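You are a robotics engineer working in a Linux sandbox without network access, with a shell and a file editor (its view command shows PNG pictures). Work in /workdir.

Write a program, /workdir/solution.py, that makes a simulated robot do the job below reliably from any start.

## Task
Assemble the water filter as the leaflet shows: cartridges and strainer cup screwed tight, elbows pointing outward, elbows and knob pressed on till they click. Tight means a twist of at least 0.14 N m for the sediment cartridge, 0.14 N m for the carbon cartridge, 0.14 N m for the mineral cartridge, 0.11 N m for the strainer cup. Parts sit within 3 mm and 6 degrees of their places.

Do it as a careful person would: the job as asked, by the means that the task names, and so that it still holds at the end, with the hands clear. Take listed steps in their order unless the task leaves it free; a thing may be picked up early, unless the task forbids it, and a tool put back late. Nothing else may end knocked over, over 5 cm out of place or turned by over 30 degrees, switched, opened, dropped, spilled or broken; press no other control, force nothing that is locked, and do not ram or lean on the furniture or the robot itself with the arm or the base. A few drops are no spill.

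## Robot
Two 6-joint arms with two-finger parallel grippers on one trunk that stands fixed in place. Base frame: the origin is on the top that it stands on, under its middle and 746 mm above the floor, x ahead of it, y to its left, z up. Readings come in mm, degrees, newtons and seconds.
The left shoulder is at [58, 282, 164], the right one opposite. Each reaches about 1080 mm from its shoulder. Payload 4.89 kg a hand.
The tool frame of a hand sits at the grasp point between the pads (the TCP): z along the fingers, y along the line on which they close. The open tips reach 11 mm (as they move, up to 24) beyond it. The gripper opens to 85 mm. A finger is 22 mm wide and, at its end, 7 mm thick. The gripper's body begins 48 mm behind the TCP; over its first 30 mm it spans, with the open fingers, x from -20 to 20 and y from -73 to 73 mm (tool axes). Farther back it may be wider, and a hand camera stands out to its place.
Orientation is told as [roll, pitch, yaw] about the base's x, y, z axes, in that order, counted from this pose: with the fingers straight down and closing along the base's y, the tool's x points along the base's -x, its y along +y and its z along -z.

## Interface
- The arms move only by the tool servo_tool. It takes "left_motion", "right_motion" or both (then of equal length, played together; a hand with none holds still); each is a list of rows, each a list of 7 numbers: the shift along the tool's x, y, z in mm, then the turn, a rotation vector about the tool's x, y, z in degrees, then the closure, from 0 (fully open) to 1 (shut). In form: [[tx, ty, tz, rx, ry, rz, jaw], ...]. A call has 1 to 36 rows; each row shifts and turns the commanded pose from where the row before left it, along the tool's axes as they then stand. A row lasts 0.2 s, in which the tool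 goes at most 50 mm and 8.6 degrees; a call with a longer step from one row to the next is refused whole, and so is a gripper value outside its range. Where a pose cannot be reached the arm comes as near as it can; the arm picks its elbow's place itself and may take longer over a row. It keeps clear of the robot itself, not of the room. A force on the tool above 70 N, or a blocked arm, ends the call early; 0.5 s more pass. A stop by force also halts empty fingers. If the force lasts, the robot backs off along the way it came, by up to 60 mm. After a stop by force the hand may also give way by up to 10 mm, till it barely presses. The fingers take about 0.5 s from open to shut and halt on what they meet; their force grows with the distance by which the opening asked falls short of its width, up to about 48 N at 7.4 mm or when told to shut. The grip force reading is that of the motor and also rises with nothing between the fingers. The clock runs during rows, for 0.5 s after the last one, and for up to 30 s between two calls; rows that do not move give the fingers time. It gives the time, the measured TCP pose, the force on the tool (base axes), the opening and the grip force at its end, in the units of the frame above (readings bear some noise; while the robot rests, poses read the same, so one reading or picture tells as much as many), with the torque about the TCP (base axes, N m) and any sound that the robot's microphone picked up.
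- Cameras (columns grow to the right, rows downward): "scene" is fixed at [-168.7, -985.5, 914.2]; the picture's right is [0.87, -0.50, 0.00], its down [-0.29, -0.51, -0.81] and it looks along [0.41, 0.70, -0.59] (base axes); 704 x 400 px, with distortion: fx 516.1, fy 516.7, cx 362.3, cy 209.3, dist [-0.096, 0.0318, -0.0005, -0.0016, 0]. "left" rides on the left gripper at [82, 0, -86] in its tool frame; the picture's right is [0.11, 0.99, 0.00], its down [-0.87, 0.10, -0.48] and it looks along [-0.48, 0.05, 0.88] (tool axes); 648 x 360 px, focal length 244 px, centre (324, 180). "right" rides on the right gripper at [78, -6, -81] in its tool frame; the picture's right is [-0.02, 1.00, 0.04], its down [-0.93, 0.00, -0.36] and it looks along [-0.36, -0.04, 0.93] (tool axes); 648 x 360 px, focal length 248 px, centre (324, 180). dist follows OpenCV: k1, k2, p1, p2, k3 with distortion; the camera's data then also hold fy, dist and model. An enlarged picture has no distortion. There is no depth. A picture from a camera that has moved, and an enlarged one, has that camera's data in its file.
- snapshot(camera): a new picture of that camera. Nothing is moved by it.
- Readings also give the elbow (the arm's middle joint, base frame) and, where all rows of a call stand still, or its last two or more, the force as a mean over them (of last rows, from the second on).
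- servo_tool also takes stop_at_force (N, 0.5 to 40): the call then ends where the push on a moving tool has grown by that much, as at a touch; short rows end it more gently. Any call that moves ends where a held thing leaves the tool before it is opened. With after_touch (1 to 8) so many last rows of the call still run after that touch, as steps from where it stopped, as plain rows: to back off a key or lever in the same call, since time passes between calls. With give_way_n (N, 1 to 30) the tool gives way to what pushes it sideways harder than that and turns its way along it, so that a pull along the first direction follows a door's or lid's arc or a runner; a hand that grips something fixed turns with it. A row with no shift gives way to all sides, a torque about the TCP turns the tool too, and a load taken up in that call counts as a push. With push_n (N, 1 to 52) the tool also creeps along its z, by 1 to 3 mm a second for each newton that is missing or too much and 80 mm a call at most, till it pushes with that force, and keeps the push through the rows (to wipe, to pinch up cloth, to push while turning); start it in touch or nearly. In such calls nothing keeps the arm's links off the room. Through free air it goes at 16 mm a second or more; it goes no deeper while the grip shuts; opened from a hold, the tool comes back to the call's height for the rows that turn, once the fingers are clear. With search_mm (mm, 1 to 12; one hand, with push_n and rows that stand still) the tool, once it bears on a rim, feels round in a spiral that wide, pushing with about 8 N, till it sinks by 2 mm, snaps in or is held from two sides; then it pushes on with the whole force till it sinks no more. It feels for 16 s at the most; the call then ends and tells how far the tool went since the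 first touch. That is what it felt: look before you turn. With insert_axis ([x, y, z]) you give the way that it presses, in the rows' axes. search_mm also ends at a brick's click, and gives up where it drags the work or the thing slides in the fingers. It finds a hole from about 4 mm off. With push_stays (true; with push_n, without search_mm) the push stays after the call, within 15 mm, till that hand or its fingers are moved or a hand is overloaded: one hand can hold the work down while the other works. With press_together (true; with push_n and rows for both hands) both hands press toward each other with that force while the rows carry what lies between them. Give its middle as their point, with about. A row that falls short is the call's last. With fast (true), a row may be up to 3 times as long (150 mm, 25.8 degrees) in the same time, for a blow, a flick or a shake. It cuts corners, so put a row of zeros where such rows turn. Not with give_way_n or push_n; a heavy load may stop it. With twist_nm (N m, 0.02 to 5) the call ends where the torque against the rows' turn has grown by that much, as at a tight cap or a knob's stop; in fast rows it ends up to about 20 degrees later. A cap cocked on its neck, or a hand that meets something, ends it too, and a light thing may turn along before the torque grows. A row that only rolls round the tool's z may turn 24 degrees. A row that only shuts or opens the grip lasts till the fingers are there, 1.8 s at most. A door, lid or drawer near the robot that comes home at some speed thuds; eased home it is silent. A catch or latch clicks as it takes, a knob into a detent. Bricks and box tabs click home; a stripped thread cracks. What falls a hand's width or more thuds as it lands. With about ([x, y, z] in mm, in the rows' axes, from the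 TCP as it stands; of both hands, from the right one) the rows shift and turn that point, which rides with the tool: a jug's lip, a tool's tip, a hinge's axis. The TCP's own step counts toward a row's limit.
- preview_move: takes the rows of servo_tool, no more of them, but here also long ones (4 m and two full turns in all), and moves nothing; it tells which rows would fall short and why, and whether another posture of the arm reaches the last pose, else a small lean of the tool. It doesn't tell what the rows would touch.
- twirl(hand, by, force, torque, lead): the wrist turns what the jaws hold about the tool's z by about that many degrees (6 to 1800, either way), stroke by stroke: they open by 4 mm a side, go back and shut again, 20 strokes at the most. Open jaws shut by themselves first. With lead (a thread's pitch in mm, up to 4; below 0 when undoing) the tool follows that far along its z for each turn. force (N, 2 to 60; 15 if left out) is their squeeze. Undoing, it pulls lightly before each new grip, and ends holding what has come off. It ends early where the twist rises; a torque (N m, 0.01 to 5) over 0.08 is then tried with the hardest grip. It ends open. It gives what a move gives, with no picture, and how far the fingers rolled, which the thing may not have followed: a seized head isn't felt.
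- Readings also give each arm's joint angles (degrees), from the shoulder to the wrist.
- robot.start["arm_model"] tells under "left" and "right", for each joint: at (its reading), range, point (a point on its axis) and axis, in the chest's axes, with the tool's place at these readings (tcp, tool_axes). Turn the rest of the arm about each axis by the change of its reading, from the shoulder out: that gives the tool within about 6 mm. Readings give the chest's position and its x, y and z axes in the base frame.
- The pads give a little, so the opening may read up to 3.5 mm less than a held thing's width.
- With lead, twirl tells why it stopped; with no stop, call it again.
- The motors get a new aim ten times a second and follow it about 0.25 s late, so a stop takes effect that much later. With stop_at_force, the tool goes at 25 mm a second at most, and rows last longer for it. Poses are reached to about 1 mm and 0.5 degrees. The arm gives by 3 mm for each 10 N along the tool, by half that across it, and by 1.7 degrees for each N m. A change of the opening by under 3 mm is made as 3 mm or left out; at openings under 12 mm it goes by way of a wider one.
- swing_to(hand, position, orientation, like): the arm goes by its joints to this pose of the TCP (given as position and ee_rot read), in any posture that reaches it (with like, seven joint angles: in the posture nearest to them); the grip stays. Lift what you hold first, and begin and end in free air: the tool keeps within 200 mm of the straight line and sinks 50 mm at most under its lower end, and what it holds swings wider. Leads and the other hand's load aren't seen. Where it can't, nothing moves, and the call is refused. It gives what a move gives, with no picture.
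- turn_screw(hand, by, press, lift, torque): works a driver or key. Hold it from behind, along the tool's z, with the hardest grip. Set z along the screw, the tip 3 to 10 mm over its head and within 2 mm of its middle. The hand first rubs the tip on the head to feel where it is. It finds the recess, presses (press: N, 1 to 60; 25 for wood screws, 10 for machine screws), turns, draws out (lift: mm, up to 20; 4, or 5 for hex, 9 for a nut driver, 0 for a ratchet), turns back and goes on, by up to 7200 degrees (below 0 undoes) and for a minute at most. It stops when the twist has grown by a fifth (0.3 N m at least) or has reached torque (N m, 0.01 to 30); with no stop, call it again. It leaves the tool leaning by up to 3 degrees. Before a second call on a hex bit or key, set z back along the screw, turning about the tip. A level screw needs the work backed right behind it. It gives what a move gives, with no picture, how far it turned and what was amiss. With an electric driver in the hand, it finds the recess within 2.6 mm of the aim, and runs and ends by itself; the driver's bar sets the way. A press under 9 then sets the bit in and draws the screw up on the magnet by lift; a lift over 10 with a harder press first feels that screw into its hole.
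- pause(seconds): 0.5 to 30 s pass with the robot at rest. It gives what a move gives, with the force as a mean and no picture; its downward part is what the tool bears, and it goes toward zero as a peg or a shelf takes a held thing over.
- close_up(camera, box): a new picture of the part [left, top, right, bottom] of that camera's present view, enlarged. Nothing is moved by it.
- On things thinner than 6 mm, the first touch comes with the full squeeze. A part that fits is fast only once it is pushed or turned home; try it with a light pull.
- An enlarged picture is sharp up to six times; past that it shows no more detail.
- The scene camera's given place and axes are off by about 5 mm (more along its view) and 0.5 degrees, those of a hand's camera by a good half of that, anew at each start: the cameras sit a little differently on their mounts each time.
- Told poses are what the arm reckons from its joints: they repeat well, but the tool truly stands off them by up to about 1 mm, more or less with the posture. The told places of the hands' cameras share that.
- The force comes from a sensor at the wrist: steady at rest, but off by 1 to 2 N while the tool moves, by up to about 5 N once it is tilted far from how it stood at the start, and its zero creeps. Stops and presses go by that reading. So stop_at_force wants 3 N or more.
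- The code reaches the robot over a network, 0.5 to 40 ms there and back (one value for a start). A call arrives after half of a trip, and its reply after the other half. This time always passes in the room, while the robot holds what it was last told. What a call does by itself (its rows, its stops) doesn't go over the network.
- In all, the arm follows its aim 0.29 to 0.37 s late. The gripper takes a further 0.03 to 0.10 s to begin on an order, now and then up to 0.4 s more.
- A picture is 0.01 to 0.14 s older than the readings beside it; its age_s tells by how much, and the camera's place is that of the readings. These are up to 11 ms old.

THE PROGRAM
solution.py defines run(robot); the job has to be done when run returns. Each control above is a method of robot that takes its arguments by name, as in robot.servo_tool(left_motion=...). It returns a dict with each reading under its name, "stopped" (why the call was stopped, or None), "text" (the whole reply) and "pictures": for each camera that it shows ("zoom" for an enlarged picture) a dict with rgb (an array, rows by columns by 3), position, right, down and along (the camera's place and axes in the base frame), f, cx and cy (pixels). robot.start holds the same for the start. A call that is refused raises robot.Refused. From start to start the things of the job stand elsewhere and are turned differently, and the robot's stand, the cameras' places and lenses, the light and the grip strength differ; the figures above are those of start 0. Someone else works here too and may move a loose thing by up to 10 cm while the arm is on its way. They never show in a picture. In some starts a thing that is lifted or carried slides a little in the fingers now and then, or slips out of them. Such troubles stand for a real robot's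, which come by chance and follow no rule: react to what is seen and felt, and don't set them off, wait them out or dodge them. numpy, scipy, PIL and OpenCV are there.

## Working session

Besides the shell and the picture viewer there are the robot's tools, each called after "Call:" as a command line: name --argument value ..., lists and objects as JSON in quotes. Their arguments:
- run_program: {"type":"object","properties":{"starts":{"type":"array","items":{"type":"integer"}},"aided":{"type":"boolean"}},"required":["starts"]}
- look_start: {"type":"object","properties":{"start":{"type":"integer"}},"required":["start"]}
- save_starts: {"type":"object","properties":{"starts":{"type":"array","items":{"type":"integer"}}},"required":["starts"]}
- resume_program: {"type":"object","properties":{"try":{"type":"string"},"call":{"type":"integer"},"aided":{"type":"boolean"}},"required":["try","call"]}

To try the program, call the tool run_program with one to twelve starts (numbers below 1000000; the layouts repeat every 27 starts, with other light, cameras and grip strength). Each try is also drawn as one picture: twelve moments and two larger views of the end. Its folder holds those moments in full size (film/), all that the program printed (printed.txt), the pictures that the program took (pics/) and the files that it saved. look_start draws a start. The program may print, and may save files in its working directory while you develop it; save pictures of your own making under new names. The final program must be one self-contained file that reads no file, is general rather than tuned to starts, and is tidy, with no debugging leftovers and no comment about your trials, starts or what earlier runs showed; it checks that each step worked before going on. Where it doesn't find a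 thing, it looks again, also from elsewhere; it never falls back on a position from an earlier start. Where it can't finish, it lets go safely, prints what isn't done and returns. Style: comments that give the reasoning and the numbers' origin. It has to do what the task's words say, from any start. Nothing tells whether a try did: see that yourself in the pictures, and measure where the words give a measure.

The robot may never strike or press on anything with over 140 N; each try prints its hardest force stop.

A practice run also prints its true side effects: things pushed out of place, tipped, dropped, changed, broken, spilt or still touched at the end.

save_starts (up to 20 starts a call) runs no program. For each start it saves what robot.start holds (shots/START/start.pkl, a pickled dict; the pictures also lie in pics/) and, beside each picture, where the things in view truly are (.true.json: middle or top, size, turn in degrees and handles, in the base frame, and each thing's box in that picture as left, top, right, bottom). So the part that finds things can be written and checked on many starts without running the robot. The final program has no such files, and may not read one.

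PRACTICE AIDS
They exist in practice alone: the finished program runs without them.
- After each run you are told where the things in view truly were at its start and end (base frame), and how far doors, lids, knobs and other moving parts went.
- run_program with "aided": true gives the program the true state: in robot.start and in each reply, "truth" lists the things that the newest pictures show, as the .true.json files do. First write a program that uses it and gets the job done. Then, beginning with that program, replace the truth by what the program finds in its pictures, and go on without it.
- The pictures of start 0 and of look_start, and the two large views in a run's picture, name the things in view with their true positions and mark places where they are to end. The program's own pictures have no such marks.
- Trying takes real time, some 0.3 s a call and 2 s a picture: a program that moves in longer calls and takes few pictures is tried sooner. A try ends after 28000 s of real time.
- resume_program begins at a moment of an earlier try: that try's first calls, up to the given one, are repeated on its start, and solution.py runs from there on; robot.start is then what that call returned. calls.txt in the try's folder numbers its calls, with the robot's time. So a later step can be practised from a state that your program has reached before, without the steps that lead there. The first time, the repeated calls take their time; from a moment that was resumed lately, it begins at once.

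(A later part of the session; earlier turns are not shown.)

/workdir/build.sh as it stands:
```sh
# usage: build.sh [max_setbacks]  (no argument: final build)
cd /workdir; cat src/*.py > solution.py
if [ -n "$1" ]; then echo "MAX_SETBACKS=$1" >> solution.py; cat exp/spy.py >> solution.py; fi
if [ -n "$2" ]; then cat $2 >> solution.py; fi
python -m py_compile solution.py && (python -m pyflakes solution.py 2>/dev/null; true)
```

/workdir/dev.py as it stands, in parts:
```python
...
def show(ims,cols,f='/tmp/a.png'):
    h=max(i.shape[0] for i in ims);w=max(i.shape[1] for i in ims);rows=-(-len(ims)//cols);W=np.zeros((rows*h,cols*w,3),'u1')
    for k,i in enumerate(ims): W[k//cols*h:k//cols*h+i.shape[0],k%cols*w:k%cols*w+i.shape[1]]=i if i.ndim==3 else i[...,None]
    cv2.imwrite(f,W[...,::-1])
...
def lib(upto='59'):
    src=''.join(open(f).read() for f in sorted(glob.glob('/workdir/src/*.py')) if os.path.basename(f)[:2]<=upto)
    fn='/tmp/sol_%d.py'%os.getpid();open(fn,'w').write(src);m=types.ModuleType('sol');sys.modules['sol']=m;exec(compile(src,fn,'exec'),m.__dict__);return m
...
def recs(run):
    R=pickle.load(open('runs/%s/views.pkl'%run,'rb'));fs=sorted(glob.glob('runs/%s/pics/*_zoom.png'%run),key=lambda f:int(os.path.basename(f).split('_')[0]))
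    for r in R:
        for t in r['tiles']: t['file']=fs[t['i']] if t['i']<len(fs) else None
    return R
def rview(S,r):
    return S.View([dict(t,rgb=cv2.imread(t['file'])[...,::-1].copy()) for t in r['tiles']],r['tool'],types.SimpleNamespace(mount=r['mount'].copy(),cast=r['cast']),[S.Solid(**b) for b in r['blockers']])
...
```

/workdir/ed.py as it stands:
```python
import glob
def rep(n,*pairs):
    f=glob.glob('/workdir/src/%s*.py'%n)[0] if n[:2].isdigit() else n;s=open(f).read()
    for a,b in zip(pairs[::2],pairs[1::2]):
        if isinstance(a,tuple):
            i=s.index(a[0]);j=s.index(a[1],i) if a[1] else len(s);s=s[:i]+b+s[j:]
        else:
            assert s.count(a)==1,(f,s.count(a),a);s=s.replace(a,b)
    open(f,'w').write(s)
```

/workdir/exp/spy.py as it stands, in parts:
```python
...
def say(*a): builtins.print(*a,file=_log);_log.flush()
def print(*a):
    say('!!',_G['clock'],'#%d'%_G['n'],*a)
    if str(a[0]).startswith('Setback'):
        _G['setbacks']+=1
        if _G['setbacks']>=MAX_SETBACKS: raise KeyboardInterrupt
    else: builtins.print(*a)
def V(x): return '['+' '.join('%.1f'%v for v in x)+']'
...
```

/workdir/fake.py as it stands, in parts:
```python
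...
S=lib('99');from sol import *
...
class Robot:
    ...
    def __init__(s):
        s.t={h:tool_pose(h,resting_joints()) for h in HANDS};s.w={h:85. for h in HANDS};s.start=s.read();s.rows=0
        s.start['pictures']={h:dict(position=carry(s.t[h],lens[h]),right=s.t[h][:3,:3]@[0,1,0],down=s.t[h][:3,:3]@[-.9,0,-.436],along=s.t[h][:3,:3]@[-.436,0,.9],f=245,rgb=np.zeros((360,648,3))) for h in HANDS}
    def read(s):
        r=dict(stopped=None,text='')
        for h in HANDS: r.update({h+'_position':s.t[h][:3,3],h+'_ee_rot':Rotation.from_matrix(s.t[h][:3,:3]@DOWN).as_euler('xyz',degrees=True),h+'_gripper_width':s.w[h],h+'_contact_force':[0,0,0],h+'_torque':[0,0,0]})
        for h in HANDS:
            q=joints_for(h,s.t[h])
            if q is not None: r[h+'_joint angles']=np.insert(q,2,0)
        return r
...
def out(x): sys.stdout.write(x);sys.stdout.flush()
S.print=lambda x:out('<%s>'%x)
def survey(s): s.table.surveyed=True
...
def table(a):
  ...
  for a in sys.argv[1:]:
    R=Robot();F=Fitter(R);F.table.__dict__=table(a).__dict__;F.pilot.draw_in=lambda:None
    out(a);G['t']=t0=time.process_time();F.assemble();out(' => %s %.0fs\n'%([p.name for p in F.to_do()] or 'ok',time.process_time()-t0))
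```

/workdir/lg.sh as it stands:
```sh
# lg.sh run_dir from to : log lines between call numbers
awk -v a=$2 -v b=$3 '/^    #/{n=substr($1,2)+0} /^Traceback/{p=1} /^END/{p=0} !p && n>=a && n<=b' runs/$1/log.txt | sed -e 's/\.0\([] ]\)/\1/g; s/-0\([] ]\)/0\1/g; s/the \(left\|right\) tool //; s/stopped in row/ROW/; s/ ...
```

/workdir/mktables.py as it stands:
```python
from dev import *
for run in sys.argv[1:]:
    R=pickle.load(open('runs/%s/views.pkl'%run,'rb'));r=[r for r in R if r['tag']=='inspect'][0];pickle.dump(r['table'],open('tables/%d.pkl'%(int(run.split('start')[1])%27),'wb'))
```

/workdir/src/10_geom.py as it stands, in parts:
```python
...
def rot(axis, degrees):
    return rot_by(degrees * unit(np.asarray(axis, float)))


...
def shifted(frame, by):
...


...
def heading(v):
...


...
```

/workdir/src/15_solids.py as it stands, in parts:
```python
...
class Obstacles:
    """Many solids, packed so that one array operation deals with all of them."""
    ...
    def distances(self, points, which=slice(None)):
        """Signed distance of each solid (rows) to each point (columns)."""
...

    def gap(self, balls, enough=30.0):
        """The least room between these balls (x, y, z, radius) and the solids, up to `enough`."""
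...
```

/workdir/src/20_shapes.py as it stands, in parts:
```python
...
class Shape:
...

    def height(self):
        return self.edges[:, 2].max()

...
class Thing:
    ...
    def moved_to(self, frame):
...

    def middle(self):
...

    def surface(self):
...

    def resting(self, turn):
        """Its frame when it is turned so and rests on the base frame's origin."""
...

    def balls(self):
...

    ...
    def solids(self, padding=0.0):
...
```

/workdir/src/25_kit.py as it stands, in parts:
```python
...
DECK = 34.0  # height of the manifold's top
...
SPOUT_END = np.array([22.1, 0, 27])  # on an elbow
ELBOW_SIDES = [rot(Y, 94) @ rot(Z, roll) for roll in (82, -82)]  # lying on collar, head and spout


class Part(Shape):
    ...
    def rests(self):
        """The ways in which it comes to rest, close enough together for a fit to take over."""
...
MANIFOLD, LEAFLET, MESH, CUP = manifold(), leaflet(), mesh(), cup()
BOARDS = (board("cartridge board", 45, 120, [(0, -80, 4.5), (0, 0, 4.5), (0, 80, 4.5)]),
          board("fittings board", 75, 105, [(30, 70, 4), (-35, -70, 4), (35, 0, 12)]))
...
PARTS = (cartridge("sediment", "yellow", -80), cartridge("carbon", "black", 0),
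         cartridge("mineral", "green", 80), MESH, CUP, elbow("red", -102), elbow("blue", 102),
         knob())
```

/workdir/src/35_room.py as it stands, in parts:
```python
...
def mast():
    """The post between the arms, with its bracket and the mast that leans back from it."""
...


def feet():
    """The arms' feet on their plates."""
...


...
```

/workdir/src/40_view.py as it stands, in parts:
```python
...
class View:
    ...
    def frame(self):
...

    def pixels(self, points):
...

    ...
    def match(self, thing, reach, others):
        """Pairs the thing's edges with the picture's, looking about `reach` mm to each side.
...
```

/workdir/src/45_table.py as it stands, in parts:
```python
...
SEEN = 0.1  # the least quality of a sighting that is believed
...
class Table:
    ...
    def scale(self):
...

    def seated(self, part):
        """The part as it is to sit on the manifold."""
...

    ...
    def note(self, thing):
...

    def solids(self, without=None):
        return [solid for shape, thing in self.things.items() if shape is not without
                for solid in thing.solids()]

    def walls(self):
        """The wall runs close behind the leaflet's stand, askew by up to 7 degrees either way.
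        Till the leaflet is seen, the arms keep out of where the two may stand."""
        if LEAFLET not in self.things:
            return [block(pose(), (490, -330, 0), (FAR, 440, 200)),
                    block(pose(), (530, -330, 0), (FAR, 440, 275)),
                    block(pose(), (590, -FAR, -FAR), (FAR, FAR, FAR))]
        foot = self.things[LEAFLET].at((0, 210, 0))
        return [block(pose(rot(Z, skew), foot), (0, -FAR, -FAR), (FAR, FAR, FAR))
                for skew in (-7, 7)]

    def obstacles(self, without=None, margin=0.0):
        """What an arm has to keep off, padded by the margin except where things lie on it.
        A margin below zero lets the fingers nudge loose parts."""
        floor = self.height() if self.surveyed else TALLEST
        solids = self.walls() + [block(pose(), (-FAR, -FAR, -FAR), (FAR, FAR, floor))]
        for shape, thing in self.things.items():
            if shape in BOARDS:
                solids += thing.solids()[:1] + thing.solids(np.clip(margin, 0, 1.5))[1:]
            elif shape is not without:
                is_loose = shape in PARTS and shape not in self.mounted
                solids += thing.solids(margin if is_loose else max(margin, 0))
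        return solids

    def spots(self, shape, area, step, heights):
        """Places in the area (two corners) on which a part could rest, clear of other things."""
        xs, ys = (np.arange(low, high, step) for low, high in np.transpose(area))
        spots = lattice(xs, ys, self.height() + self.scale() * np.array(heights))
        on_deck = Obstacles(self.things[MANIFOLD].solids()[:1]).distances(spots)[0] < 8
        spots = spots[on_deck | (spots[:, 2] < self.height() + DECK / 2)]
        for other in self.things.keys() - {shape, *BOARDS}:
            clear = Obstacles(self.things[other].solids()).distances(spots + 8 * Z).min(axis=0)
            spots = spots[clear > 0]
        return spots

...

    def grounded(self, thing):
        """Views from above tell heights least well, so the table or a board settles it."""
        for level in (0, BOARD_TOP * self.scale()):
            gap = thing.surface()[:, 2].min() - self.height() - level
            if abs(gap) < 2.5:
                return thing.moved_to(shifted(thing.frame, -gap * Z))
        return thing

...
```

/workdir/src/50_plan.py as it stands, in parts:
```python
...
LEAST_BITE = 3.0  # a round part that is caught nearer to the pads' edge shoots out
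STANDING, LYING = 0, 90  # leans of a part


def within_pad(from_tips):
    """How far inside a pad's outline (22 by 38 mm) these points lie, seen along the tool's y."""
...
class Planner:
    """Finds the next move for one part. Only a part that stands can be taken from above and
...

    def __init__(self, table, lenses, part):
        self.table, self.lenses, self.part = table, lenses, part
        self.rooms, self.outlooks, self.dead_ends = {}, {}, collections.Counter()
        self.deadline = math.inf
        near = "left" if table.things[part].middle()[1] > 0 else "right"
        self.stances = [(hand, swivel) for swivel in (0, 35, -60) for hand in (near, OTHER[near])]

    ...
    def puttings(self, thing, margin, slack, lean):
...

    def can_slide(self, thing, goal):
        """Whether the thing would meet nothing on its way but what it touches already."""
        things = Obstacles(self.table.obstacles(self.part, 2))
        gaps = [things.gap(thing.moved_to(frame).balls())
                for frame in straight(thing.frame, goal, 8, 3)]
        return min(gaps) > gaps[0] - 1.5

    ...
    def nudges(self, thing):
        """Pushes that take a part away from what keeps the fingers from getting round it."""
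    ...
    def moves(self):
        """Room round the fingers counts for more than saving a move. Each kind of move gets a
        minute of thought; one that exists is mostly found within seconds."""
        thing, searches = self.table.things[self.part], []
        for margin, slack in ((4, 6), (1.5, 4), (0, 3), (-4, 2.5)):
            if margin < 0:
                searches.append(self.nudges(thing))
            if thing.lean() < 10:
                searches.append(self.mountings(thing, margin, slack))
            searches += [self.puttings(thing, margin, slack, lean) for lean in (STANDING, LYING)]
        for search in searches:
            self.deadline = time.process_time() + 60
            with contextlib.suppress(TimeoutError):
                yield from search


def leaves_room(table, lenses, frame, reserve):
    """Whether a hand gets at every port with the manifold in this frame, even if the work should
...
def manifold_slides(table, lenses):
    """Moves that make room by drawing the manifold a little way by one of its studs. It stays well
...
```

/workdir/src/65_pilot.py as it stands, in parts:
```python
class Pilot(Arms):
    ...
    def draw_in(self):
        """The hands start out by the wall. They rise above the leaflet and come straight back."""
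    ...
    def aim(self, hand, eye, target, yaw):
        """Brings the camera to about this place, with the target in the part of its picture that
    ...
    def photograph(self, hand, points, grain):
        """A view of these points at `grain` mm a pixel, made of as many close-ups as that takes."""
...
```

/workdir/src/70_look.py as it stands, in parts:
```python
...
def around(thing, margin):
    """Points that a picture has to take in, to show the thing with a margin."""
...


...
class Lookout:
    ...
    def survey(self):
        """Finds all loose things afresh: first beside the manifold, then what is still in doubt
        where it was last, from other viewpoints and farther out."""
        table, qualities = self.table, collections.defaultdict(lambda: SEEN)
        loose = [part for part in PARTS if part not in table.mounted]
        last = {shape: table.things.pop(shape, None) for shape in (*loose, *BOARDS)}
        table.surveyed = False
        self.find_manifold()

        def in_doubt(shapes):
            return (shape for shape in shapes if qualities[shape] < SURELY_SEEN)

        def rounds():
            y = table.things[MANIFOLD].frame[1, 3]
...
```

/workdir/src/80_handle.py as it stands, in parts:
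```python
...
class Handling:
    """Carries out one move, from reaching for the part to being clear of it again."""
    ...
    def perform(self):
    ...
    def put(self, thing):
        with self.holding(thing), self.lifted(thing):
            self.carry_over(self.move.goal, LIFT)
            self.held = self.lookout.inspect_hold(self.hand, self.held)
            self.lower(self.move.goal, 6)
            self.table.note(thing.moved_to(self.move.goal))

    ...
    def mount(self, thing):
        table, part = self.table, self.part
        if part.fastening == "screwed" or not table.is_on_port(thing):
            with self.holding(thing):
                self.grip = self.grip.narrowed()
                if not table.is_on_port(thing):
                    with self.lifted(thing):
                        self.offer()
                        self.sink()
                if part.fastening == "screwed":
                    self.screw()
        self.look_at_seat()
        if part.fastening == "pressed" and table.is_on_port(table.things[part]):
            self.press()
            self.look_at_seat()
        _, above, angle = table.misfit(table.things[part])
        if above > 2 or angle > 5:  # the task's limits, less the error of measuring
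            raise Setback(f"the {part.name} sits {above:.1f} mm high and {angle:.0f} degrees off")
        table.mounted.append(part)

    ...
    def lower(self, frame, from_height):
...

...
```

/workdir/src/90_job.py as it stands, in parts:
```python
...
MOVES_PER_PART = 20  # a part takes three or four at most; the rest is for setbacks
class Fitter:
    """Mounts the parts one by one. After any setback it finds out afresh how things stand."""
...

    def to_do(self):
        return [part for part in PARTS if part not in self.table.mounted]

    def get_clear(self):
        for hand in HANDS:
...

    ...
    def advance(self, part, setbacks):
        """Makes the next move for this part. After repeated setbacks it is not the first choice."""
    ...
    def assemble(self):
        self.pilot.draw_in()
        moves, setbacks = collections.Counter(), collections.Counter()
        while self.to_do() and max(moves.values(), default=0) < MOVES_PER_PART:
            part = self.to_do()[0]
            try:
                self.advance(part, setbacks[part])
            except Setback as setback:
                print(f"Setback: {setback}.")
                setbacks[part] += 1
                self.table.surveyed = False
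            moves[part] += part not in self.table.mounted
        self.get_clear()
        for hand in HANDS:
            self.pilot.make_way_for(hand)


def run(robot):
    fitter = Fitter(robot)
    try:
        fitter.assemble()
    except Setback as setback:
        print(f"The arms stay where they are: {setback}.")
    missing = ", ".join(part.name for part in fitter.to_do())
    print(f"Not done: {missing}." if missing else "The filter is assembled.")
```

View /tmp/a.png

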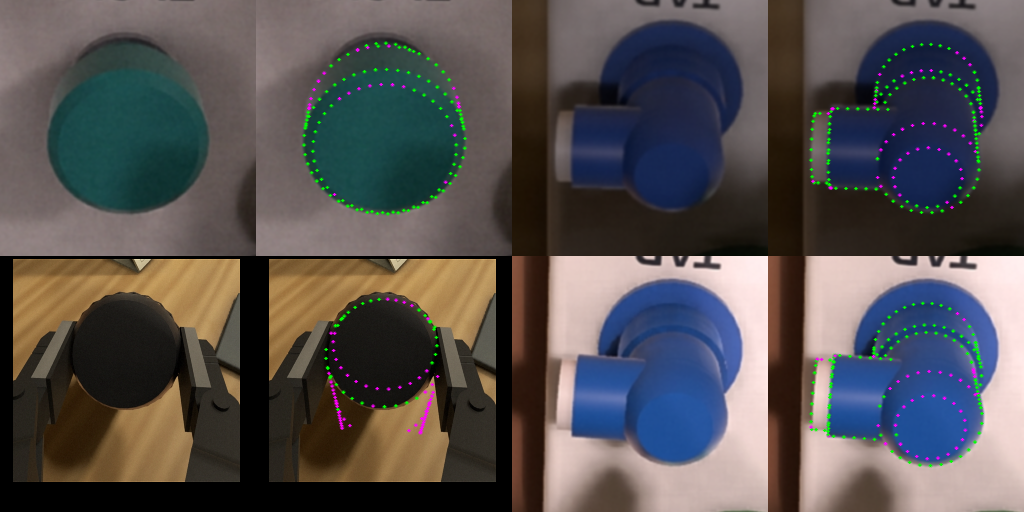

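```bash
cd /workdir && sh lg.sh 021_start26 248 272 140; echo; sh lg.sh 021_start26 412 417 140; echo; sh lg.sh 021_start26 519 523 140; echo; sh lg.sh 021_start26 905 922 140; sh lg.sh 021_start26 1063 1069 140; tail -5 runs/021_start26/printed.txt
```

```text
#248 360 l n2 [459.5 290.4 27.1] [-0.1 -30 -154.1] F[-0.4 1.7 0.1] Mz0.06 w48.1/64 
#249 362 l n8 stop=8 [459.1 290.1 57] [-0.2 -30.2 -154] F[-0.4 1.4 -1.9] Mz0.03 w48.1/64 
#251 369 l n34 [436.4 447.2 125.7] [-0.7 68.1 115.4] F[-0.3 -3 0.5] Mz0.28 w49.3/57 
#252 370 l n2 stop=8 [436.4 447.1 125.7] [-0.9 68 115.1] F[-0.5 -2.6 0.2] Mz0.29 w49.3/58 
#255 372 l n6 [436.4 446.9 156.3] [-0.9 68 115.1] F[-0.6 -3 0.3] Mz0.31 w49.3/57 
#257 380 l n34 [459.9 289.7 58.1] [-0.3 -30.5 -153.6] F[0 0.5 1.7] Mz0.15 w48.7/57 
#258 381 l n2 stop=8 [459.9 289.8 58.1] [-0.3 -30.5 -153.5] F[0.4 0.3 1.5] Mz0.11 w48.7/57 
#259 383 l n5 stop=8 [459.3 290.9 47.7] [0.1 -30.4 -154.2] F[0.3 0.6 2.9] Mz0.17 w48.4/55 
#260 385 l n18 stop=4 [459.2 290.9 40.8] [0 -29.9 -154.2] F[-0.1 1.6 -1.5] Mz0.07 w48.1/53 : F
#261 386 l n2 [459.3 290.9 40.9] [0 -29.9 -154.7] F[-0.1 1.5 -0.3] Mz0.04 w62.1/0 
#262 388 l n8 [488.3 304.5 97.3] [0 -29.9 -154.7] F[-0.5 1.3 -0.4] Mz0.02 w62.1/0 
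!! 388.1 #262 Setback: the carbon cartridge is not held as it should be.
#263 390 l n8 [488.2 304.5 199.3] [0 -29.9 -154.7] F[-0.1 1.7 -0.6] Mz0.04 w62.1/0 
SURVEY 390.3 #263 q0.04,0.04 v37
#265 396 l n25 [360.5 36.4 356.6] [1.1 6.8 0.2] F[0.5 0.1 -0.4] Mz-0.03 w62.1/0 
find_manifold mani [327.4 29.5 19.5] lean0 ERR[0.4 -0.5 0.7] yaw-0.4 s1.016/1.019 q0.45 v38
#269 403 l n16 [348.6 157.9 361.8] [10.7 -15.9 80.5] F[0.4 -0.2 -0.8] Mz0.01 w62.1/0 

#412 570 l n8 stop=8 [439.9 440.1 131.3] [0.4 0 -30] F[0.3 -0.3 -2.2] Mz-0.02 w48.4/63 
#414 574 l n14 [339.4 21.1 183.4] [0.5 0 -99.6] F[0.3 -0.8 -0.1] Mz-0.02 w0.0/52 : the held thing left the tool
#415 575 l n2 [339.3 21 183.3] [0.4 -0.2 -99.6] F[0.4 -0.5 -0.1] Mz-0.01 w56.3/0 
#416 577 l n8 [338.9 21.4 248.1] [0.4 -0.2 -99.6] F[0 -1.1 -0.3] Mz-0.02 w56.3/0 
!! 577.2 #416 Setback: ROW 13 (left hand): the held thing left the tool; the commanded pose is now the measured one.
SURVEY 577.2 #416 q v56

#519 717 r n2 [420.8 -360.3 102.1] [0.2 0.1 -179.7] F[-1.2 0.5 2.5] Mz-0.01 w48.4/63 
#520 719 r n8 stop=8 [420.5 -360.6 131.1] [0.2 0.1 -179.7] F[0.1 0.6 -1.1] Mz-0.02 w4.1/4 : the held thing left the tool
#521 721 r n2 [420.5 -360.7 131.2] [0.2 0.1 -179.7] F[0 0.7 -0.8] Mz-0.02 w55.7/0 
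#522 723 r n8 [420.2 -360.7 195.2] [0.2 0.1 -179.7] F[-0.3 0.4 -1.2] Mz-0.02 w55.7/0 
!! 722.8 #522 Setback: ROW 8 (right hand): the held thing left the tool; the commanded pose is now the measured one.
#523 724 r n3 [420.2 -360.6 200.6] [0.2 0.1 -179.7] F[-0.3 0.7 -1.2] Mz-0.03 w55.7/0 
SURVEY 724 #523 q v69

#905 1223 l n7 stop=8 [338.2 466.8 119.1] [0.2 -44.6 -72.6] F[-0.5 -1.7 0.3] Mz0.14 w48.1/61 : F
#906 1225 l n6 [337.7 466.3 149] [0.1 -44.7 -72.6] F[-0.7 -1.2 -1.3] Mz0.09 w48.1/61 
#908 1230 l n19 [237.8 207 56.3] [0.2 51.7 -41.8] F[2.5 2.2 -2.9] Mz0.33 w48.1/61 
#909 1231 l n2 stop=8 [237.8 207 56.1] [0.4 51.9 -41.7] F[2.9 2.2 -3] Mz0.37 w48.1/61 
#910 1232 l n4 stop=8 [237.1 206.9 46.7] [0.1 52.3 -42.5] F[2.3 2 -2.4] Mz0.34 w48.1/61 
#911 1236 l n18 stop=4 [237.2 207.4 27.8] [0.1 52.3 -42.5] F[2.3 1.9 -3.1] Mz0.31 w48.1/61 : F
#912 1237 l n2 [237.2 207.4 27.8] [0 52.3 -42.5] F[2.6 2 -1.1] Mz0.36 w62.1/0 
#913 1239 l n8 [274.6 172.1 67.1] [0.1 52.3 -42.5] F[2.4 1.9 -1.8] Mz0.30 w62.1/0 
!! 1239.4 #913 Setback: ROW 4 (left hand): the force on the tool changed by as much as was asked; the commanded pose now lies on the row's l
#914 1242 l n9 [274.9 172.5 199.7] [0.1 52.3 -42.5] F[2.6 1.8 -1.8] Mz0.31 w62.1/0 
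SURVEY 1241.9 #914 q v118
#916 1245 l n13 [360.3 36.6 357.5] [1 7.2 0.2] F[-0.6 0 -1.2] Mz-0.05 w62.1/0 
find_manifold mani [326.6 29.4 19.5] lean0 ERR[-0.4 0.4 0.7] yaw-0.6 s1.016/1.019 q0.40 v119
#920 1252 l n16 [356 137.5 361.7] [10.5 -15.9 80.5] F[1 -0.4 -1] Mz0.02 w62.1/0 
#1063 1402 l n2 [199.3 180.5 27] [0.3 45 -25] F[2.6 2.1 -0.5] Mz0.22 w48.4/64 
#1064 1404 l n8 stop=8 [199.2 180.5 56.1] [0.3 44.9 -25.1] F[2.1 2.4 -3.3] Mz0.26 w48.4/63 
#1066 1409 l n20 [339.5 466.7 129.1] [-0.8 -44.7 -84.8] F[-0.4 -1.1 0.7] Mz0.04 w0.0/52 : the held thing left the tool
#1067 1410 l n2 [339.5 466.7 129] [-0.7 -44.7 -84.8] F[-0.7 -1 0.9] Mz0.07 w62.3/0 
#1068 1412 l n8 [335.8 511.7 175.5] [-0.7 -44.7 -84.8] F[-0.4 -1.2 0.5] Mz0.05 w62.3/0 
!! 1412.2 #1068 Setback: ROW 20 (left hand): the held thing left the tool; the commanded pose is now the measured one.
END 1412.2 real 2026 setbacks 6
```

```bash
cd /workdir && export OMP_NUM_THREADS=1 OPENBLAS_NUM_THREADS=1 && python mktables.py 021_start14 021_start15 021_start18 021_start19 021_start21 021_start23 021_start25 021_start26 016_start8 && cat > /tmp/e3.py <<'EOF'
import sys; sys.path.insert(0,'/workdir')
from ed import rep
rep('25','''ELBOW_SIDES = [rot(Y, 94) @ rot(Z, roll) for roll in (82, -82)]  # lying on collar, head and spout
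''','''# An elbow lies on its collar and its head, with the spout down to one side or straight up.
ELBOW_SIDES = [rot(Y, lean) @ rot(Z, roll) for lean, roll in ((94, 82), (94, -82), (92, 180))]
''')
rep('45',('        for other in self.things.keys() - {shape, *BOARDS}:','    def grounded'),
'''        for solid in self.solids(shape, *BOARDS) + mast():  # one by one, to spare memory
            spots = spots[Obstacles([solid]).distances(spots + 8 * Z)[0] > 0]
        return spots

    def is_possible(self, thing):
        """Whether the thing would stick neither in the table nor in another thing."""
        others = Obstacles(self.solids(thing.shape, *BOARDS) + mast())
        return (thing.surface()[:, 2].min() > self.height() - 4
                and np.mean(others.distances(thing.surface()).min(axis=0) < 0) < 0.15)

''',
('    def solids(self, without=None):','    def walls'),
'''    def solids(self, *without):
        return [solid for shape, thing in self.things.items() if shape not in without
                for solid in thing.solids()]

''',
'''    def height(self):
''','''    def loose(self):
        return [part for part in PARTS if part not in self.mounted]

    def height(self):
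''',
'''                is_loose = shape in PARTS and shape not in self.mounted
                solids += thing.solids(margin if is_loose else max(margin, 0))
''','''                solids += thing.solids(margin if shape in self.loose() else max(margin, 0))
''')
rep('70','''        table, qualities = self.table, collections.defaultdict(lambda: SEEN)
        loose = [part for part in PARTS if part not in table.mounted]
''','''        table, loose = self.table, self.table.loose()
        qualities = collections.defaultdict(lambda: SEEN)
''')
rep('50','''STANDING, LYING = 0, 90  # leans of a part
''','''STANDING, LYING = 0, 90  # leans of a part
# From roomy to tight: how far the hand keeps off other things, and each pad off the part.
ALLOWANCES = ((4, 6), (1.5, 4), (0, 3), (-4, 2.5))
''',
'''    def can_slide(self''','''    def clearings(self, thing):
        """Moves that take a loose neighbour out of the way."""
        near = Obstacles(thing.solids())
        others = [other for shape, other in self.table.things.items()
                  if other is not thing and shape in self.table.loose()
                  and near.gap(other.balls()) < 28]
        for allowance, other in itertools.product(ALLOWANCES[:-1], others):
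            planner = Planner(self.table, self.lenses, other.shape, self.deadline)
            for lean in (STANDING, LYING):
                yield from planner.puttings(other, *allowance, lean)

    def can_slide(self''',
'''    def __init__(self, table, lenses, part):
        self.table, self.lenses, self.part = table, lenses, part
        self.rooms, self.outlooks, self.dead_ends = {}, {}, collections.Counter()
        self.deadline = math.inf
''','''    def __init__(self, table, lenses, part, deadline=math.inf):
        self.table, self.lenses, self.part, self.deadline = table, lenses, part, deadline
        self.rooms, self.outlooks, self.dead_ends = {}, {}, collections.Counter()
''',
'''        for margin, slack in ((4, 6), (1.5, 4), (0, 3), (-4, 2.5)):
            if margin < 0:
                searches.append(self.nudges(thing))
''','''        for margin, slack in ALLOWANCES:
            if margin < 0:
                searches += [self.clearings(thing), self.nudges(thing)]
''')
rep('80','''            self.lower(self.move.goal, 6)
''','''            self.lower(self.move.goal, 20)
''',
'''        if above > 2 or angle > 5:  # the task's limits, less the error of measuring
''','''        # The task's limits, less the error of measuring. A click tells the height more surely.
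        if (above > 2 and part not in table.clicked) or angle > 5:
''')
rep('90','''    def to_do(self):
        return [part for part in PARTS if part not in self.table.mounted]

''','','''        while self.to_do() and max(moves.values(), default=0) < MOVES_PER_PART:
            part = self.to_do()[0]
''','''        while self.table.loose() and max(moves.values(), default=0) < MOVES_PER_PART:
            part = self.table.loose()[0]
''','fitter.to_do()','fitter.table.loose()')
rep('/workdir/fake.py','F.to_do()','F.table.loose()')
EOF
python /tmp/e3.py; (python fake.py 21 14 15 18 8 > /tmp/f1.txt 2>&1 &  python fake.py 25 19 23 26 > /tmp/f2.txt 2>&1; wait); cat /tmp/f1.txt /tmp/f2.txt
```

```text
21 se:L ca:LsL mi:L me:R bl:Rl!4.0[10s] st:RlLsRarc33 re:RsR bl:LsL fl:L35 => ok 30s
14 se:LsL ca:LlLsL mi:LsL me:R st:RsRarc48 re:RsR bl:RlLsL fl:R => ok 19s
15 se:LsL ca:LsL mi:LsL me:R st:Rs!4.0Rarc39 re:LsL bl:RsR fl:L => ok 17s
18 se:LsL ca:LsL mi:LsL me:R st:RsRarc45 re:RlRsR bl:RsR fl:L => ok 16s
8 se:LsL ca:LsL mi:RsR me:R st:RsRarc45 re:Rl!4.0LsR bl:RlLsL fl:R => ok 27s
25 se:LlLsL ca:LsL mi:L me:R st:RlRsRarc48 re:Rl!4.0RsR bl:RlRsR fl:R => ok 28s
19 se:LlLsL ca:LsL mi:LsL me:R st:RsRarc45 re:RsL bl:RlRsR fl:R => ok 20s
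23 se:L ca:LsL mi:LsL me:R st:RsLarc45 re:Rl!4.0RsL bl:RlRsR fl:R => ok 21s
26 se:LsL ca:LsL mi:LsL me:R st:RsRarc48 re:LsL bl:RlLsL fl:R => ok 17s
```

```bash
cd /workdir && export OMP_NUM_THREADS=1 OPENBLAS_NUM_THREADS=1 && cat > drop.py <<'EOF'
# drop.py first last : each case = one part dropped near its seat with the earlier ones mounted
from fake import *
import fake
def case(n):
    d=np.random.default_rng(n);T=table(str(d.integers(27)));k=n%8;p=PARTS[k]
    if not leaves_room(T,lens,T.things[MANIFOLD].frame,3):
        m=next(manifold_slides(T,lens));T.note(T.things[MANIFOLD].moved_to(m.goal))
    T.mounted=list(PARTS[:k]);t=T.things[p];T.note(t);R=p.rests()
    while True:
        turn=R[d.integers(len(R))];xy=T.seated(p).middle()+d.uniform(0,170)*rot(Z,d.uniform(0,360))[0]
        on=lambda b:Obstacles(T.things[b].solids()[:1]).distances([[*xy[:2],T.height()+5]])[0,0]<0
        z=DECK+2.1 if on(MANIFOLD) else 10*any(map(on,BOARDS))
        m=t.moved_to(shifted(t.resting(turn),[*xy[:2],T.height()+z*T.scale()]))
        if Obstacles(T.solids(p)+mast()+feet()+T.walls()).distances(np.r_[m.surface()+Z,[m.middle()]]).min()>0: T.note(m);return T,p,z
class Stop(Exception): pass
def pr(x): out('<%s>'%x);raise Stop
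S.print=pr
if __name__=='__main__':
  for n in (range(*map(int,sys.argv[1].split('-'))) if '-' in sys.argv[1] else map(int,sys.argv[1:])):
    T,p,z=case(n);R=Robot();F=Fitter(R);F.table.__dict__=T.__dict__;G['p']=None
    out('%d %s z%d'%(n,T.things[p].middle()[:2].round().astype(int),z));G['t']=t0=time.process_time()
    try:
        for _ in range(9):
            F.advance(p,0)
            if p in F.table.mounted: out(' ok');break
        else: out(' LOOP')
    except Setback as e: out(' FAIL '+p.name[:4])
    out(' %.0fs\n'%(time.process_time()-t0))
EOF
python - <<'EOF'
import sys; sys.path.insert(0,'/workdir')
from ed import rep
rep('/workdir/fake.py',"S.print=lambda x:out('<%s>'%x)","def _pr(x): out('<%s>'%x);S.MOVES_PER_PART=0\nS.print=_pr","    R=Robot();F=Fitter(R);F.table.__dict__","    S.MOVES_PER_PART=9;R=Robot();F=Fitter(R);F.table.__dict__")
EOF
(timeout 560 python drop.py 0-60 > /tmp/f1.txt 2>&1 &  timeout 560 python drop.py 60-120 > /tmp/f2.txt 2>&1; wait); cat /tmp/f1.txt /tmp/f2.txt | grep -c ' ok '; cat /tmp/f1.txt /tmp/f2.txt | grep -v ' ok '
```

```text
76
3 [364 -16] z36 FAIL mesh 3s
11 [ 253 -117] z36 st:Rs[18s] FAIL mesh 39s
19 [ 344 -131] z0 FAIL mesh 56s
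35 [288 105] z36 FAIL mesh 2s
39 [362  10] z36 FAIL flow 6s
43 [271 -70] z36 FAIL mesh 29s
51 [316 122] z36 FAIL mesh 2s
55 [331 -66] z0 FAIL flow 6s
67 [306 108] z0 FAIL mesh 3s
70 [104 -43] z0 FAIL blue 11s
71 [385  94] z36 FAIL flow 9s
75 [272  89] z36 FAIL mesh 35s
77 [271 -80] z36 FAIL red  5s
83 [ 268 -165] z0 re:Ll me:L35SLIDE FAIL mesh 92s
91 [342 327] z0 FAIL mesh 11s
```

```bash
cd /workdir && for d in runs/01[4-9]_start* runs/021_start*; do [ -f $d/log.txt ] && awk -v d=${d#runs/} '/^MOVE/{p=$4; n++} /^!!.*(left the tool|slipped)/{s=s" "p} /^  hold/{ if (match($0,/ d\[[^]]*\]/)) {split(substr($0,RSTART+3,RLENGTH-4),a," "); if (a[1]^2+a[3]^2>6) s=s" ("p")"}} END{if (n>3) print d, n, s}' $d/log.txt; done | tr '\n' ';'
```

```text
014_start0 20 ;014_start12 14  (carbon);014_start3 50 ;014_start4 4 ;016_start1 14 ;016_start16 27  (strainer);016_start20 21  strainer;016_start5 6 ;016_start6 16 ;016_start8 21 ;018_start1 106 ;018_start11 18 ;018_start16 41  (strainer);018_start20 69  sediment;018_start5 46  (carbon);018_start6 16 ;019_start1 19 ;019_start13 22  sediment (mineral) red;019_start22 18 ;019_start24 15 ;019_start3 18 ;019_start7 14  red red;019_start9 17  blue;021_start14 16  (sediment);021_start15 14  (sediment) (carbon);021_start18 17  (carbon);021_start19 17  sediment (carbon);021_start21 5  (carbon);021_start23 15  (mineral) (blue);021_start25 15 ;021_start26 11  (carbon) carbon carbon carbon mineral;
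```

```bash
cd /workdir && export OMP_NUM_THREADS=1 OPENBLAS_NUM_THREADS=1 && python - <<'EOF'
import sys; sys.path.insert(0,'/workdir')
from ed import rep
rep('50','''            if bite > max(LEAST_BITE, slack - 1.5):
''','''            if bite > least_bite:
''','''    for turn, point, rank in ways:
''','''    least_bite = LEAST_BITE if part is MESH else max(LEAST_BITE, slack - 1.5)  # the mesh is thin
    for turn, point, rank in ways:
''')
EOF
cat > exp/mesh.py <<'EOF'
def _run(robot):
    F=Fitter(robot);F.pilot.draw_in();F.lookout.survey();T=F.table
    m=next(Planner(T,F.pilot.lenses,MESH).puttings(T.things[MESH],4,6,LYING));Handling(F.lookout,m).perform();F.get_clear()
    t=T.things[MESH];say('laid axis',V(t.frame[:3,2]))
    for s in(1,-1,0):
        ax=s*t.frame[:3,2]
        for yaw in (heading(-ax) if s else 0,0,90,-90):
            if F.pilot.aim(m.hand,t.middle()+100*ax+170*Z,t.middle(),yaw):
                F.pilot.photograph(m.hand,around(t,25),0.2);say('view',s,len(_G['views'])-1);break
    F.get_clear();F.lookout.survey();say('seen axis',V(T.things[MESH].frame[:3,2]))
    for i in range(4):
        try: F.advance(MESH,0)
        except Setback as e: say('!!',e);T.surveyed=False
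        if MESH in T.mounted: break
EOF
sh build.sh 6 exp/mesh.py; (timeout 200 python drop.py 3 11 19 35 43 > /tmp/f1.txt 2>&1 &  timeout 200 python drop.py 51 67 75 83 91 > /tmp/f2.txt 2>&1; wait); cat /tmp/f1.txt /tmp/f2.txt
```

```text
3 [364 -16] z36 FAIL mesh 4s
11 [ 253 -117] z36 me:Rl!4.0RsR ok 3s
19 [ 344 -131] z0 me:RlLsR ok 5s
35 [288 105] z36 FAIL mesh 4s
43 [271 -70] z36 me:Rl!4.0RsR ok 5s
51 [316 122] z36 FAIL mesh 4s
67 [306 108] z0 FAIL mesh 4s
75 [272  89] z36 me:Ll!4.0RsL ok 7s
83 [ 268 -165] z0 re:Ll me:L35SLIDERlRsR ok 11s
91 [342 327] z0 me:RlLsL ok 5s
```

Call:
run_program --starts '[14,18,23]' --aided true

```text
start 14: the program ran to its end; ended at 403 s after 302 calls; force stops 0; side effects: none; picture: runs/022_start14/film.png
truly, at the start (base frame, mm): filter manifold middle [337.0, 28.0, 20.0], turned 5.0 degrees; mesh strainer middle [383.0, -183.0, 20.0], turned 13.0 degrees; sediment cartridge middle [355.0, 293.0, 28.0], turned -11.0 degrees; carbon cartridge middle [477.0, 272.0, 19.0], turned 6.0 degrees; mineral cartridge middle [197.0, 141.0, 19.0], turned 78.0 degrees; strainer cup middle [340.0, -72.0, 11.0], turned 54.0 degrees; red elbow middle [477.0, -192.0, 5.0], turned 50.0 degrees; blue elbow middle [336.0, -191.0, 14.0], turned -84.0 degrees; flow knob middle [280.0, -223.0, 17.0], turned -44.0 degrees; water filter leaflet middle [610.0, 93.0, 127.0], turned -84.0 degrees; cartridge board middle [310.0, 265.0, 3.0], turned -88.0 degrees; fittings board middle [340.0, -188.0, 3.0], turned -85.0 degrees
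truly, at the end (base frame, mm): filter manifold middle [337.0, 28.0, 20.0], turned 5.0 degrees; mesh strainer middle [304.0, -19.0, 45.0], turned 160.0 degrees; sediment cartridge middle [355.0, 293.0, 28.0], turned -11.0 degrees; carbon cartridge middle [477.0, 272.0, 19.0], turned 6.0 degrees; mineral cartridge middle [197.0, 141.0, 19.0], turned 78.0 degrees; strainer cup middle [340.0, -72.0, 11.0], turned 54.0 degrees; red elbow middle [477.0, -192.0, 5.0], turned 50.0 degrees; blue elbow middle [336.0, -191.0, 14.0], turned -84.0 degrees; flow knob middle [280.0, -223.0, 17.0], turned -44.0 degrees; fittings board middle [340.0, -188.0, 3.0], turned -85.0 degrees; cartridge board middle [310.0, 265.0, 3.0], turned -88.0 degrees; water filter leaflet middle [610.0, 93.0, 127.0], turned -84.0 degrees

start 18: the program ran to its end; ended at 165 s after 171 calls; force stops 0; side effects: none; picture: runs/022_start18/film.png
truly, at the start (base frame, mm): filter manifold middle [387.0, 41.0, 15.0], turned -90.0 degrees; mesh strainer middle [496.0, -112.0, 6.0], turned 12.0 degrees; sediment cartridge middle [341.0, 223.0, 19.0], turned -142.0 degrees; carbon cartridge middle [380.0, 329.0, 23.0], turned 27.0 degrees; mineral cartridge middle [228.0, 227.0, 23.0], turned 85.0 degrees; strainer cup middle [377.0, -242.0, 16.0], turned -35.0 degrees; red elbow middle [413.0, -195.0, 10.0], turned 160.0 degrees; blue elbow middle [497.0, -162.0, 1.0], turned 18.0 degrees; flow knob middle [263.0, -260.0, 12.0], turned 175.0 degrees; water filter leaflet middle [619.0, 82.0, 124.0], turned -84.0 degrees; fittings board middle [352.0, -193.0, -1.0], turned -91.0 degrees; cartridge board middle [284.0, 283.0, -1.0], turned -74.0 degrees
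truly, at the end (base frame, mm): filter manifold middle [387.0, 41.0, 15.0], turned -90.0 degrees; mesh strainer middle [496.0, -112.0, 6.0], turned 12.0 degrees; sediment cartridge middle [341.0, 223.0, 19.0], turned -142.0 degrees; carbon cartridge middle [380.0, 329.0, 23.0], turned 27.0 degrees; mineral cartridge middle [228.0, 227.0, 23.0], turned 85.0 degrees; strainer cup middle [377.0, -242.0, 16.0], turned -35.0 degrees; red elbow middle [413.0, -195.0, 10.0], turned 160.0 degrees; blue elbow middle [497.0, -162.0, 1.0], turned 18.0 degrees; flow knob middle [263.0, -260.0, 12.0], turned 175.0 degrees; fittings board middle [352.0, -193.0, -1.0], turned -91.0 degrees; water filter leaflet middle [619.0, 82.0, 124.0], turned -84.0 degrees
CRASH          ~~~~^^^^^^^
  File "solution.py", line 2221, in _run
    m=next(Planner(T,F.pilot.lenses,MESH).puttings(T.things[MESH],4,6,LYING));Handling(F.lookout,m).perform();F.get_clear()
StopIteration

start 23: the program ran to its end; ended at 622 s after 527 calls; force stops 0; side effects: none; picture: runs/022_start23/film.png
truly, at the start (base frame, mm): filter manifold middle [289.0, 56.0, 16.0], turned 154.0 degrees; mesh strainer middle [444.0, -153.0, 8.0], turned 127.0 degrees; sediment cartridge middle [248.0, 277.0, 52.0], turned 76.0 degrees; carbon cartridge middle [413.0, 305.0, 15.0], turned 20.0 degrees; mineral cartridge middle [134.0, 250.0, 19.0], turned -109.0 degrees; strainer cup middle [271.0, -155.0, 16.0], turned 168.0 degrees; red elbow middle [211.0, -119.0, 4.0], turned 86.0 degrees; blue elbow middle [428.0, -243.0, 2.0], turned -120.0 degrees; flow knob middle [278.0, -191.0, 13.0], turned -135.0 degrees; water filter leaflet middle [571.0, 66.0, 125.0], turned -84.0 degrees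; fittings board middle [309.0, -197.0, 1.0], turned -86.0 degrees
truly, at the end (base frame, mm): filter manifold middle [289.0, 56.0, 16.0], turned 154.0 degrees; mesh strainer middle [403.0, -359.0, -1.0], turned 15.0 degrees; sediment cartridge middle [248.0, 277.0, 52.0], turned 76.0 degrees; carbon cartridge middle [379.0, 181.0, 44.0], turned 29.0 degrees; mineral cartridge middle [134.0, 250.0, 19.0], turned -109.0 degrees; strainer cup middle [271.0, -155.0, 16.0], turned 168.0 degrees; red elbow middle [211.0, -119.0, 4.0], turned 86.0 degrees; blue elbow middle [428.0, -243.0, 2.0], turned -120.0 degrees; flow knob middle [278.0, -191.0, 13.0], turned -135.0 degrees; water filter leaflet middle [571.0, 66.0, 125.0], turned -84.0 degrees; cartridge board middle [263.0, 299.0, 1.0], turned -83.0 degrees
```

```bash
cd /workdir && export OMP_NUM_THREADS=1 OPENBLAS_NUM_THREADS=1; for s in 14 23; do grep -v '^    #' runs/022_start$s/log.txt | grep 'mesh\|axis\|^view\|!!\|search carb' | cut -c1-140; done; python - <<'EOF'
from dev import *
import re
S=lib();ims=[]
for s in(14,23):
    R=recs('022_start%d'%s)
    for n in re.findall(r'^view \S+ (\d+)',open('runs/022_start%d/log.txt'%s).read(),re.M):
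        r=R[int(n)];v=rview(S,r);c=np.array(r['truth']['mesh strainer']['centre'],float)
        P=v.pixels(c);rad=24*v.focal/((c-v.frame()[:3,3])@v.frame()[:3,2]);k=260/(2*rad)
        ims.append(cv2.warpAffine(v.rgb,np.c_[k*np.eye(2),-k*(P-rad)],(260,260),flags=cv2.INTER_CUBIC))
show(ims,3)
EOF
```

```text
  search carb [477.1 271.4 19.2] lean89.8 ERR[0.1 -0.6 0.2] -0.2 q0.28 v22
  search mesh [383.1 -183.4 20.8] lean0.0 ERR[0.1 -0.4 0.8] 0.0 q0.23 v22
MOVE 98 #110 mesh strainer right 0 put [408.2 -374.1 1.5] lean 90 slant 38>52 w14.3/26.3
  inspect mesh [384.5 -183.0 20.9] lean0.0 ERR[1.5 -0.0 0.9] 0.0 q0.40 v23
  hold mesh [400.0 -360.7 29.2] lean89.3 ERR[0.0 0.3 -1.8] -0.7 d[-2.3 0.8 2.9][1.1 -0.9 4.1] q0.19,0.25 v24
laid axis [-0.5 0.9 -0.0]
view 1 25
view -1 26
view 0 27
  search carb [477.0 271.7 19.3] lean90.0 ERR[0.0 -0.3 0.3] 0.0 q0.29 v34
  search mesh [400.8 -358.8 2.6] lean94.5 ERR[-0.2 1.2 0.6] 4.5 q0.16 v34
  search mesh [423.8 -108.9 11.9] lean91.0 ERR[22.8 251.1 9.9] 1.0 q0.15 v43
  search mesh [437.4 -243.8 5.2] lean91.9 ERR[36.4 116.2 3.2] 1.9 q0.10 v43
seen axis [0.5 -0.9 -0.1]
MOVE 320 #258 mesh strainer right 0 put [400.0 -360.0 -5.7] lean 0 slant 42>52 w14.3/26.3
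  inspect mesh [402.3 -362.0 2.6] lean88.6 ERR[1.3 -2.0 0.6] -1.4 q0.43 v44
  hold mesh [400.1 -360.3 40.9] lean2.0 ERR[-0.9 1.7 3.9] -176.0 d[0.3 -1.0 -0.1][-0.1 0.0 2.6] q0.44,0.43 v45
MOVE 368 #275 mesh strainer right 0 mount slant 0>0 w14.3/26.3
  inspect mesh [401.2 -360.6 10.6] lean0.0 ERR[0.2 0.4 -0.4] -180.0 q0.34 v46
  hold mesh [304.5 -18.8 90.7] lean0.6 ERR[-0.5 0.2 -0.3] -179.4 d[0.1 -0.1 -0.0][0.3 -0.3 0.0] q0.34,0.34 v47
  seat mesh [303.9 -18.3 45.1] lean0.9 ERR[-0.1 0.7 0.1] -179.1 misfit[0.2 -0.2 0.9] q0.32 v50
  search carb [413.0 303.6 16.4] lean90.2 ERR[-0.0 -1.4 1.4] 0.2 q0.23 v22
  search carb [281.1 31.7 70.8] lean171.0 ERR[-131.9 -273.3 55.8] 81.0 q0.27 v22
  search mesh [444.1 -152.0 8.3] lean0.0 ERR[0.1 1.0 0.3] 0.0 q0.18 v22
  search mesh [444.3 -152.9 8.3] lean0.0 ERR[0.3 0.1 0.3] 0.0 q0.15 v28
MOVE 161 #171 mesh strainer right 0 put [396.2 -345.7 -0.0] lean 90 slant 52>38 w13.0/25.0
  inspect mesh [443.5 -152.8 8.3] lean0.0 ERR[-0.5 0.2 0.3] 0.0 q0.39 v29
  hold mesh [399.1 -359.7 30.8] lean89.5 ERR[0.1 -0.7 0.8] -0.5 d[-0.2 0.3 0.1][-0.0 0.6 -0.2] q0.36,0.37 v30
laid axis [0.3 -1.0 -0.0]
view 1 31
view -1 32
view 0 33
  search carb [412.9 303.7 16.4] lean90.3 ERR[-0.1 -1.3 1.4] 0.3 q0.26 v40
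  search mesh [335.3 77.7 43.2] lean0.0 ERR[-67.7 436.7 44.2] -90.0 q0.16 v40
  search mesh [402.2 -359.0 0.4] lean88.3 ERR[-0.8 0.0 1.4] -1.7 q0.13 v43
seen axis [0.0 0.0 1.0]
MOVE 360 #329 mesh strainer left 0 mount slant 0>0 w13.0/25.0
  inspect mesh [337.3 82.4 43.2] lean0.0 ERR[-65.7 441.4 44.2] -90.0 q0.10 v50
!! the mesh strainer is not held as it should be
  search carb [413.3 303.6 16.3] lean90.2 ERR[0.3 -1.4 1.3] 0.2 q0.27 v58
  search carb [281.3 31.8 70.2] lean171.4 ERR[-131.7 -273.2 55.2] 81.4 q0.25 v58
  search mesh [362.6 301.6 -0.9] lean98.1 ERR[-40.4 660.6 0.1] 8.1 q0.21 v61
!! no hand gets at the mesh strainer
  search carb [378.6 179.7 44.4] lean0.0 ERR[-0.4 -1.3 0.4] 0.0 q0.20 v70
  search mesh [403.0 -360.2 1.2] lean95.2 ERR[0.0 -1.2 2.2] 5.2 q0.17 v70
  search carb [378.8 180.4 44.4] lean0.0 ERR[-0.2 -0.6 0.4] 0.0 q0.23 v73
  search mesh [364.3 281.4 0.3] lean91.3 ERR[-38.7 640.4 1.3] 1.3 q0.24 v73
!! no hand gets at the mesh strainer
```

View /tmp/a.png

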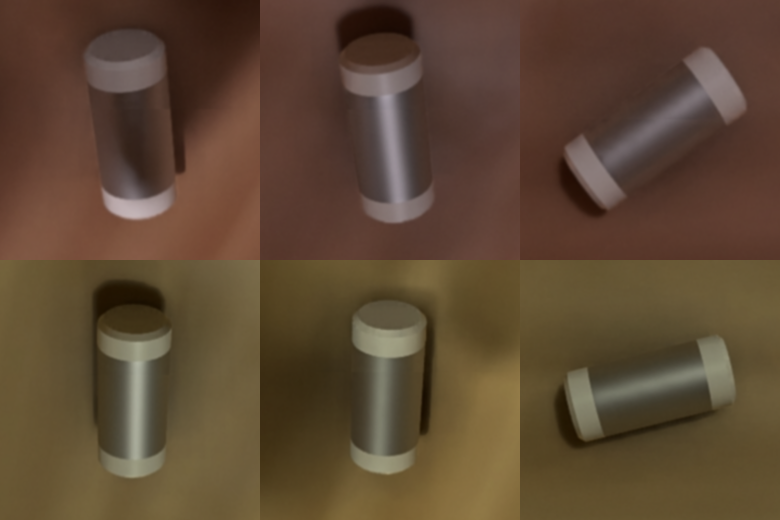

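```bash
cd /workdir && cat > stat.py <<'EOF'
import glob,re,sys,collections,numpy as np
D=collections.defaultdict(list)
for pat in sys.argv[1:]:
  for f in glob.glob('runs/%s_start*/log.txt'%pat):
    for l in open(f):
        m=re.match(r'  (search|inspect|seat|hold) (....) .*ERR\[(\S+) (\S+) (\S+)\] (\S+) .*q(\S+) v',l)
        if m and m[2] not in('cart','fitt'):
            e=np.linalg.norm([float(m[i]) for i in(3,4,5)]);q=max(map(float,m[7].split(',')[-2 if m[1]=='hold' else -1:]));t=abs(float(m[6].replace('yaw','')))
            D[m[1],m[2],'false' if e>15 else 'turned' if t>15 and m[2]!='mesh' else 'true'].append(q)
for k in sorted(D): v=np.array(D[k]);print(*k,len(v),np.percentile(v,[0,5,25,50,100]).round(2) if k[2]=='true' else np.sort(v)[::-1][:7])
EOF
mv stat.py qstat.py; python qstat.py 018 019 021 022
```

```text
hold blue true 44 [0.25 0.33 0.36 0.38 0.48]
hold carb true 44 [0.24 0.32 0.36 0.41 0.48]
hold flow true 21 [0.13 0.19 0.35 0.37 0.48]
hold mesh true 24 [0.25 0.25 0.28 0.34 0.44]
hold mine true 40 [0.29 0.3  0.37 0.42 0.49]
hold red  true 51 [0.29 0.34 0.38 0.39 0.5 ]
hold sedi false 1 [0.12]
hold sedi true 40 [0.27 0.31 0.37 0.42 0.51]
hold stra true 52 [0.16 0.3  0.43 0.45 0.54]
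inspect blue true 55 [0.22 0.34 0.38 0.42 0.47]
inspect carb true 49 [0.22 0.3  0.4  0.41 0.48]
inspect flow true 24 [0.28 0.28 0.37 0.41 0.53]
inspect mani true 391 [0.18 0.33 0.43 0.47 0.6 ]
inspect mesh false 1 [0.1]
inspect mesh true 24 [0.25 0.27 0.35 0.4  0.48]
inspect mine true 41 [0.3  0.35 0.39 0.41 0.49]
inspect red  true 56 [0.32 0.33 0.39 0.41 0.51]
inspect red  turned 1 [0.16]
inspect sedi true 44 [0.26 0.36 0.4  0.42 0.49]
inspect stra true 54 [0.19 0.33 0.4  0.45 0.54]
search blue false 5 [0.35 0.31 0.25 0.19 0.16]
search blue true 73 [0.23 0.26 0.28 0.3  0.38]
search carb false 12 [0.37 0.31 0.3  0.29 0.29 0.27 0.25]
search carb true 47 [0.16 0.16 0.22 0.26 0.33]
search flow false 1 [0.15]
search flow true 78 [0.34 0.37 0.39 0.46 0.52]
search mesh false 8 [0.24 0.21 0.19 0.16 0.16 0.15 0.13]
search mesh true 53 [0.12 0.13 0.17 0.23 0.33]
search mine false 3 [0.36 0.31 0.3 ]
search mine true 43 [0.24 0.28 0.31 0.32 0.37]
search red  false 4 [0.18 0.17 0.14 0.14]
search red  true 56 [0.29 0.29 0.32 0.34 0.48]
search red  turned 2 [0.25 0.15]
search sedi false 4 [0.35 0.17 0.16 0.11]
search sedi true 36 [0.29 0.3  0.34 0.34 0.41]
search stra false 2 [0.11 0.11]
search stra true 66 [0.12 0.17 0.2  0.24 0.46]
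seat blue true 34 [0.2  0.25 0.31 0.34 0.4 ]
seat carb true 21 [0.33 0.38 0.43 0.46 0.51]
seat flow true 38 [0.26 0.27 0.33 0.35 0.51]
seat mesh true 40 [0.2  0.26 0.32 0.36 0.45]
seat mine true 20 [0.33 0.39 0.41 0.42 0.48]
seat red  true 38 [0.25 0.27 0.31 0.34 0.4 ]
seat sedi true 21 [0.36 0.37 0.39 0.43 0.5 ]
seat stra true 19 [0.29 0.29 0.32 0.35 0.47]
```

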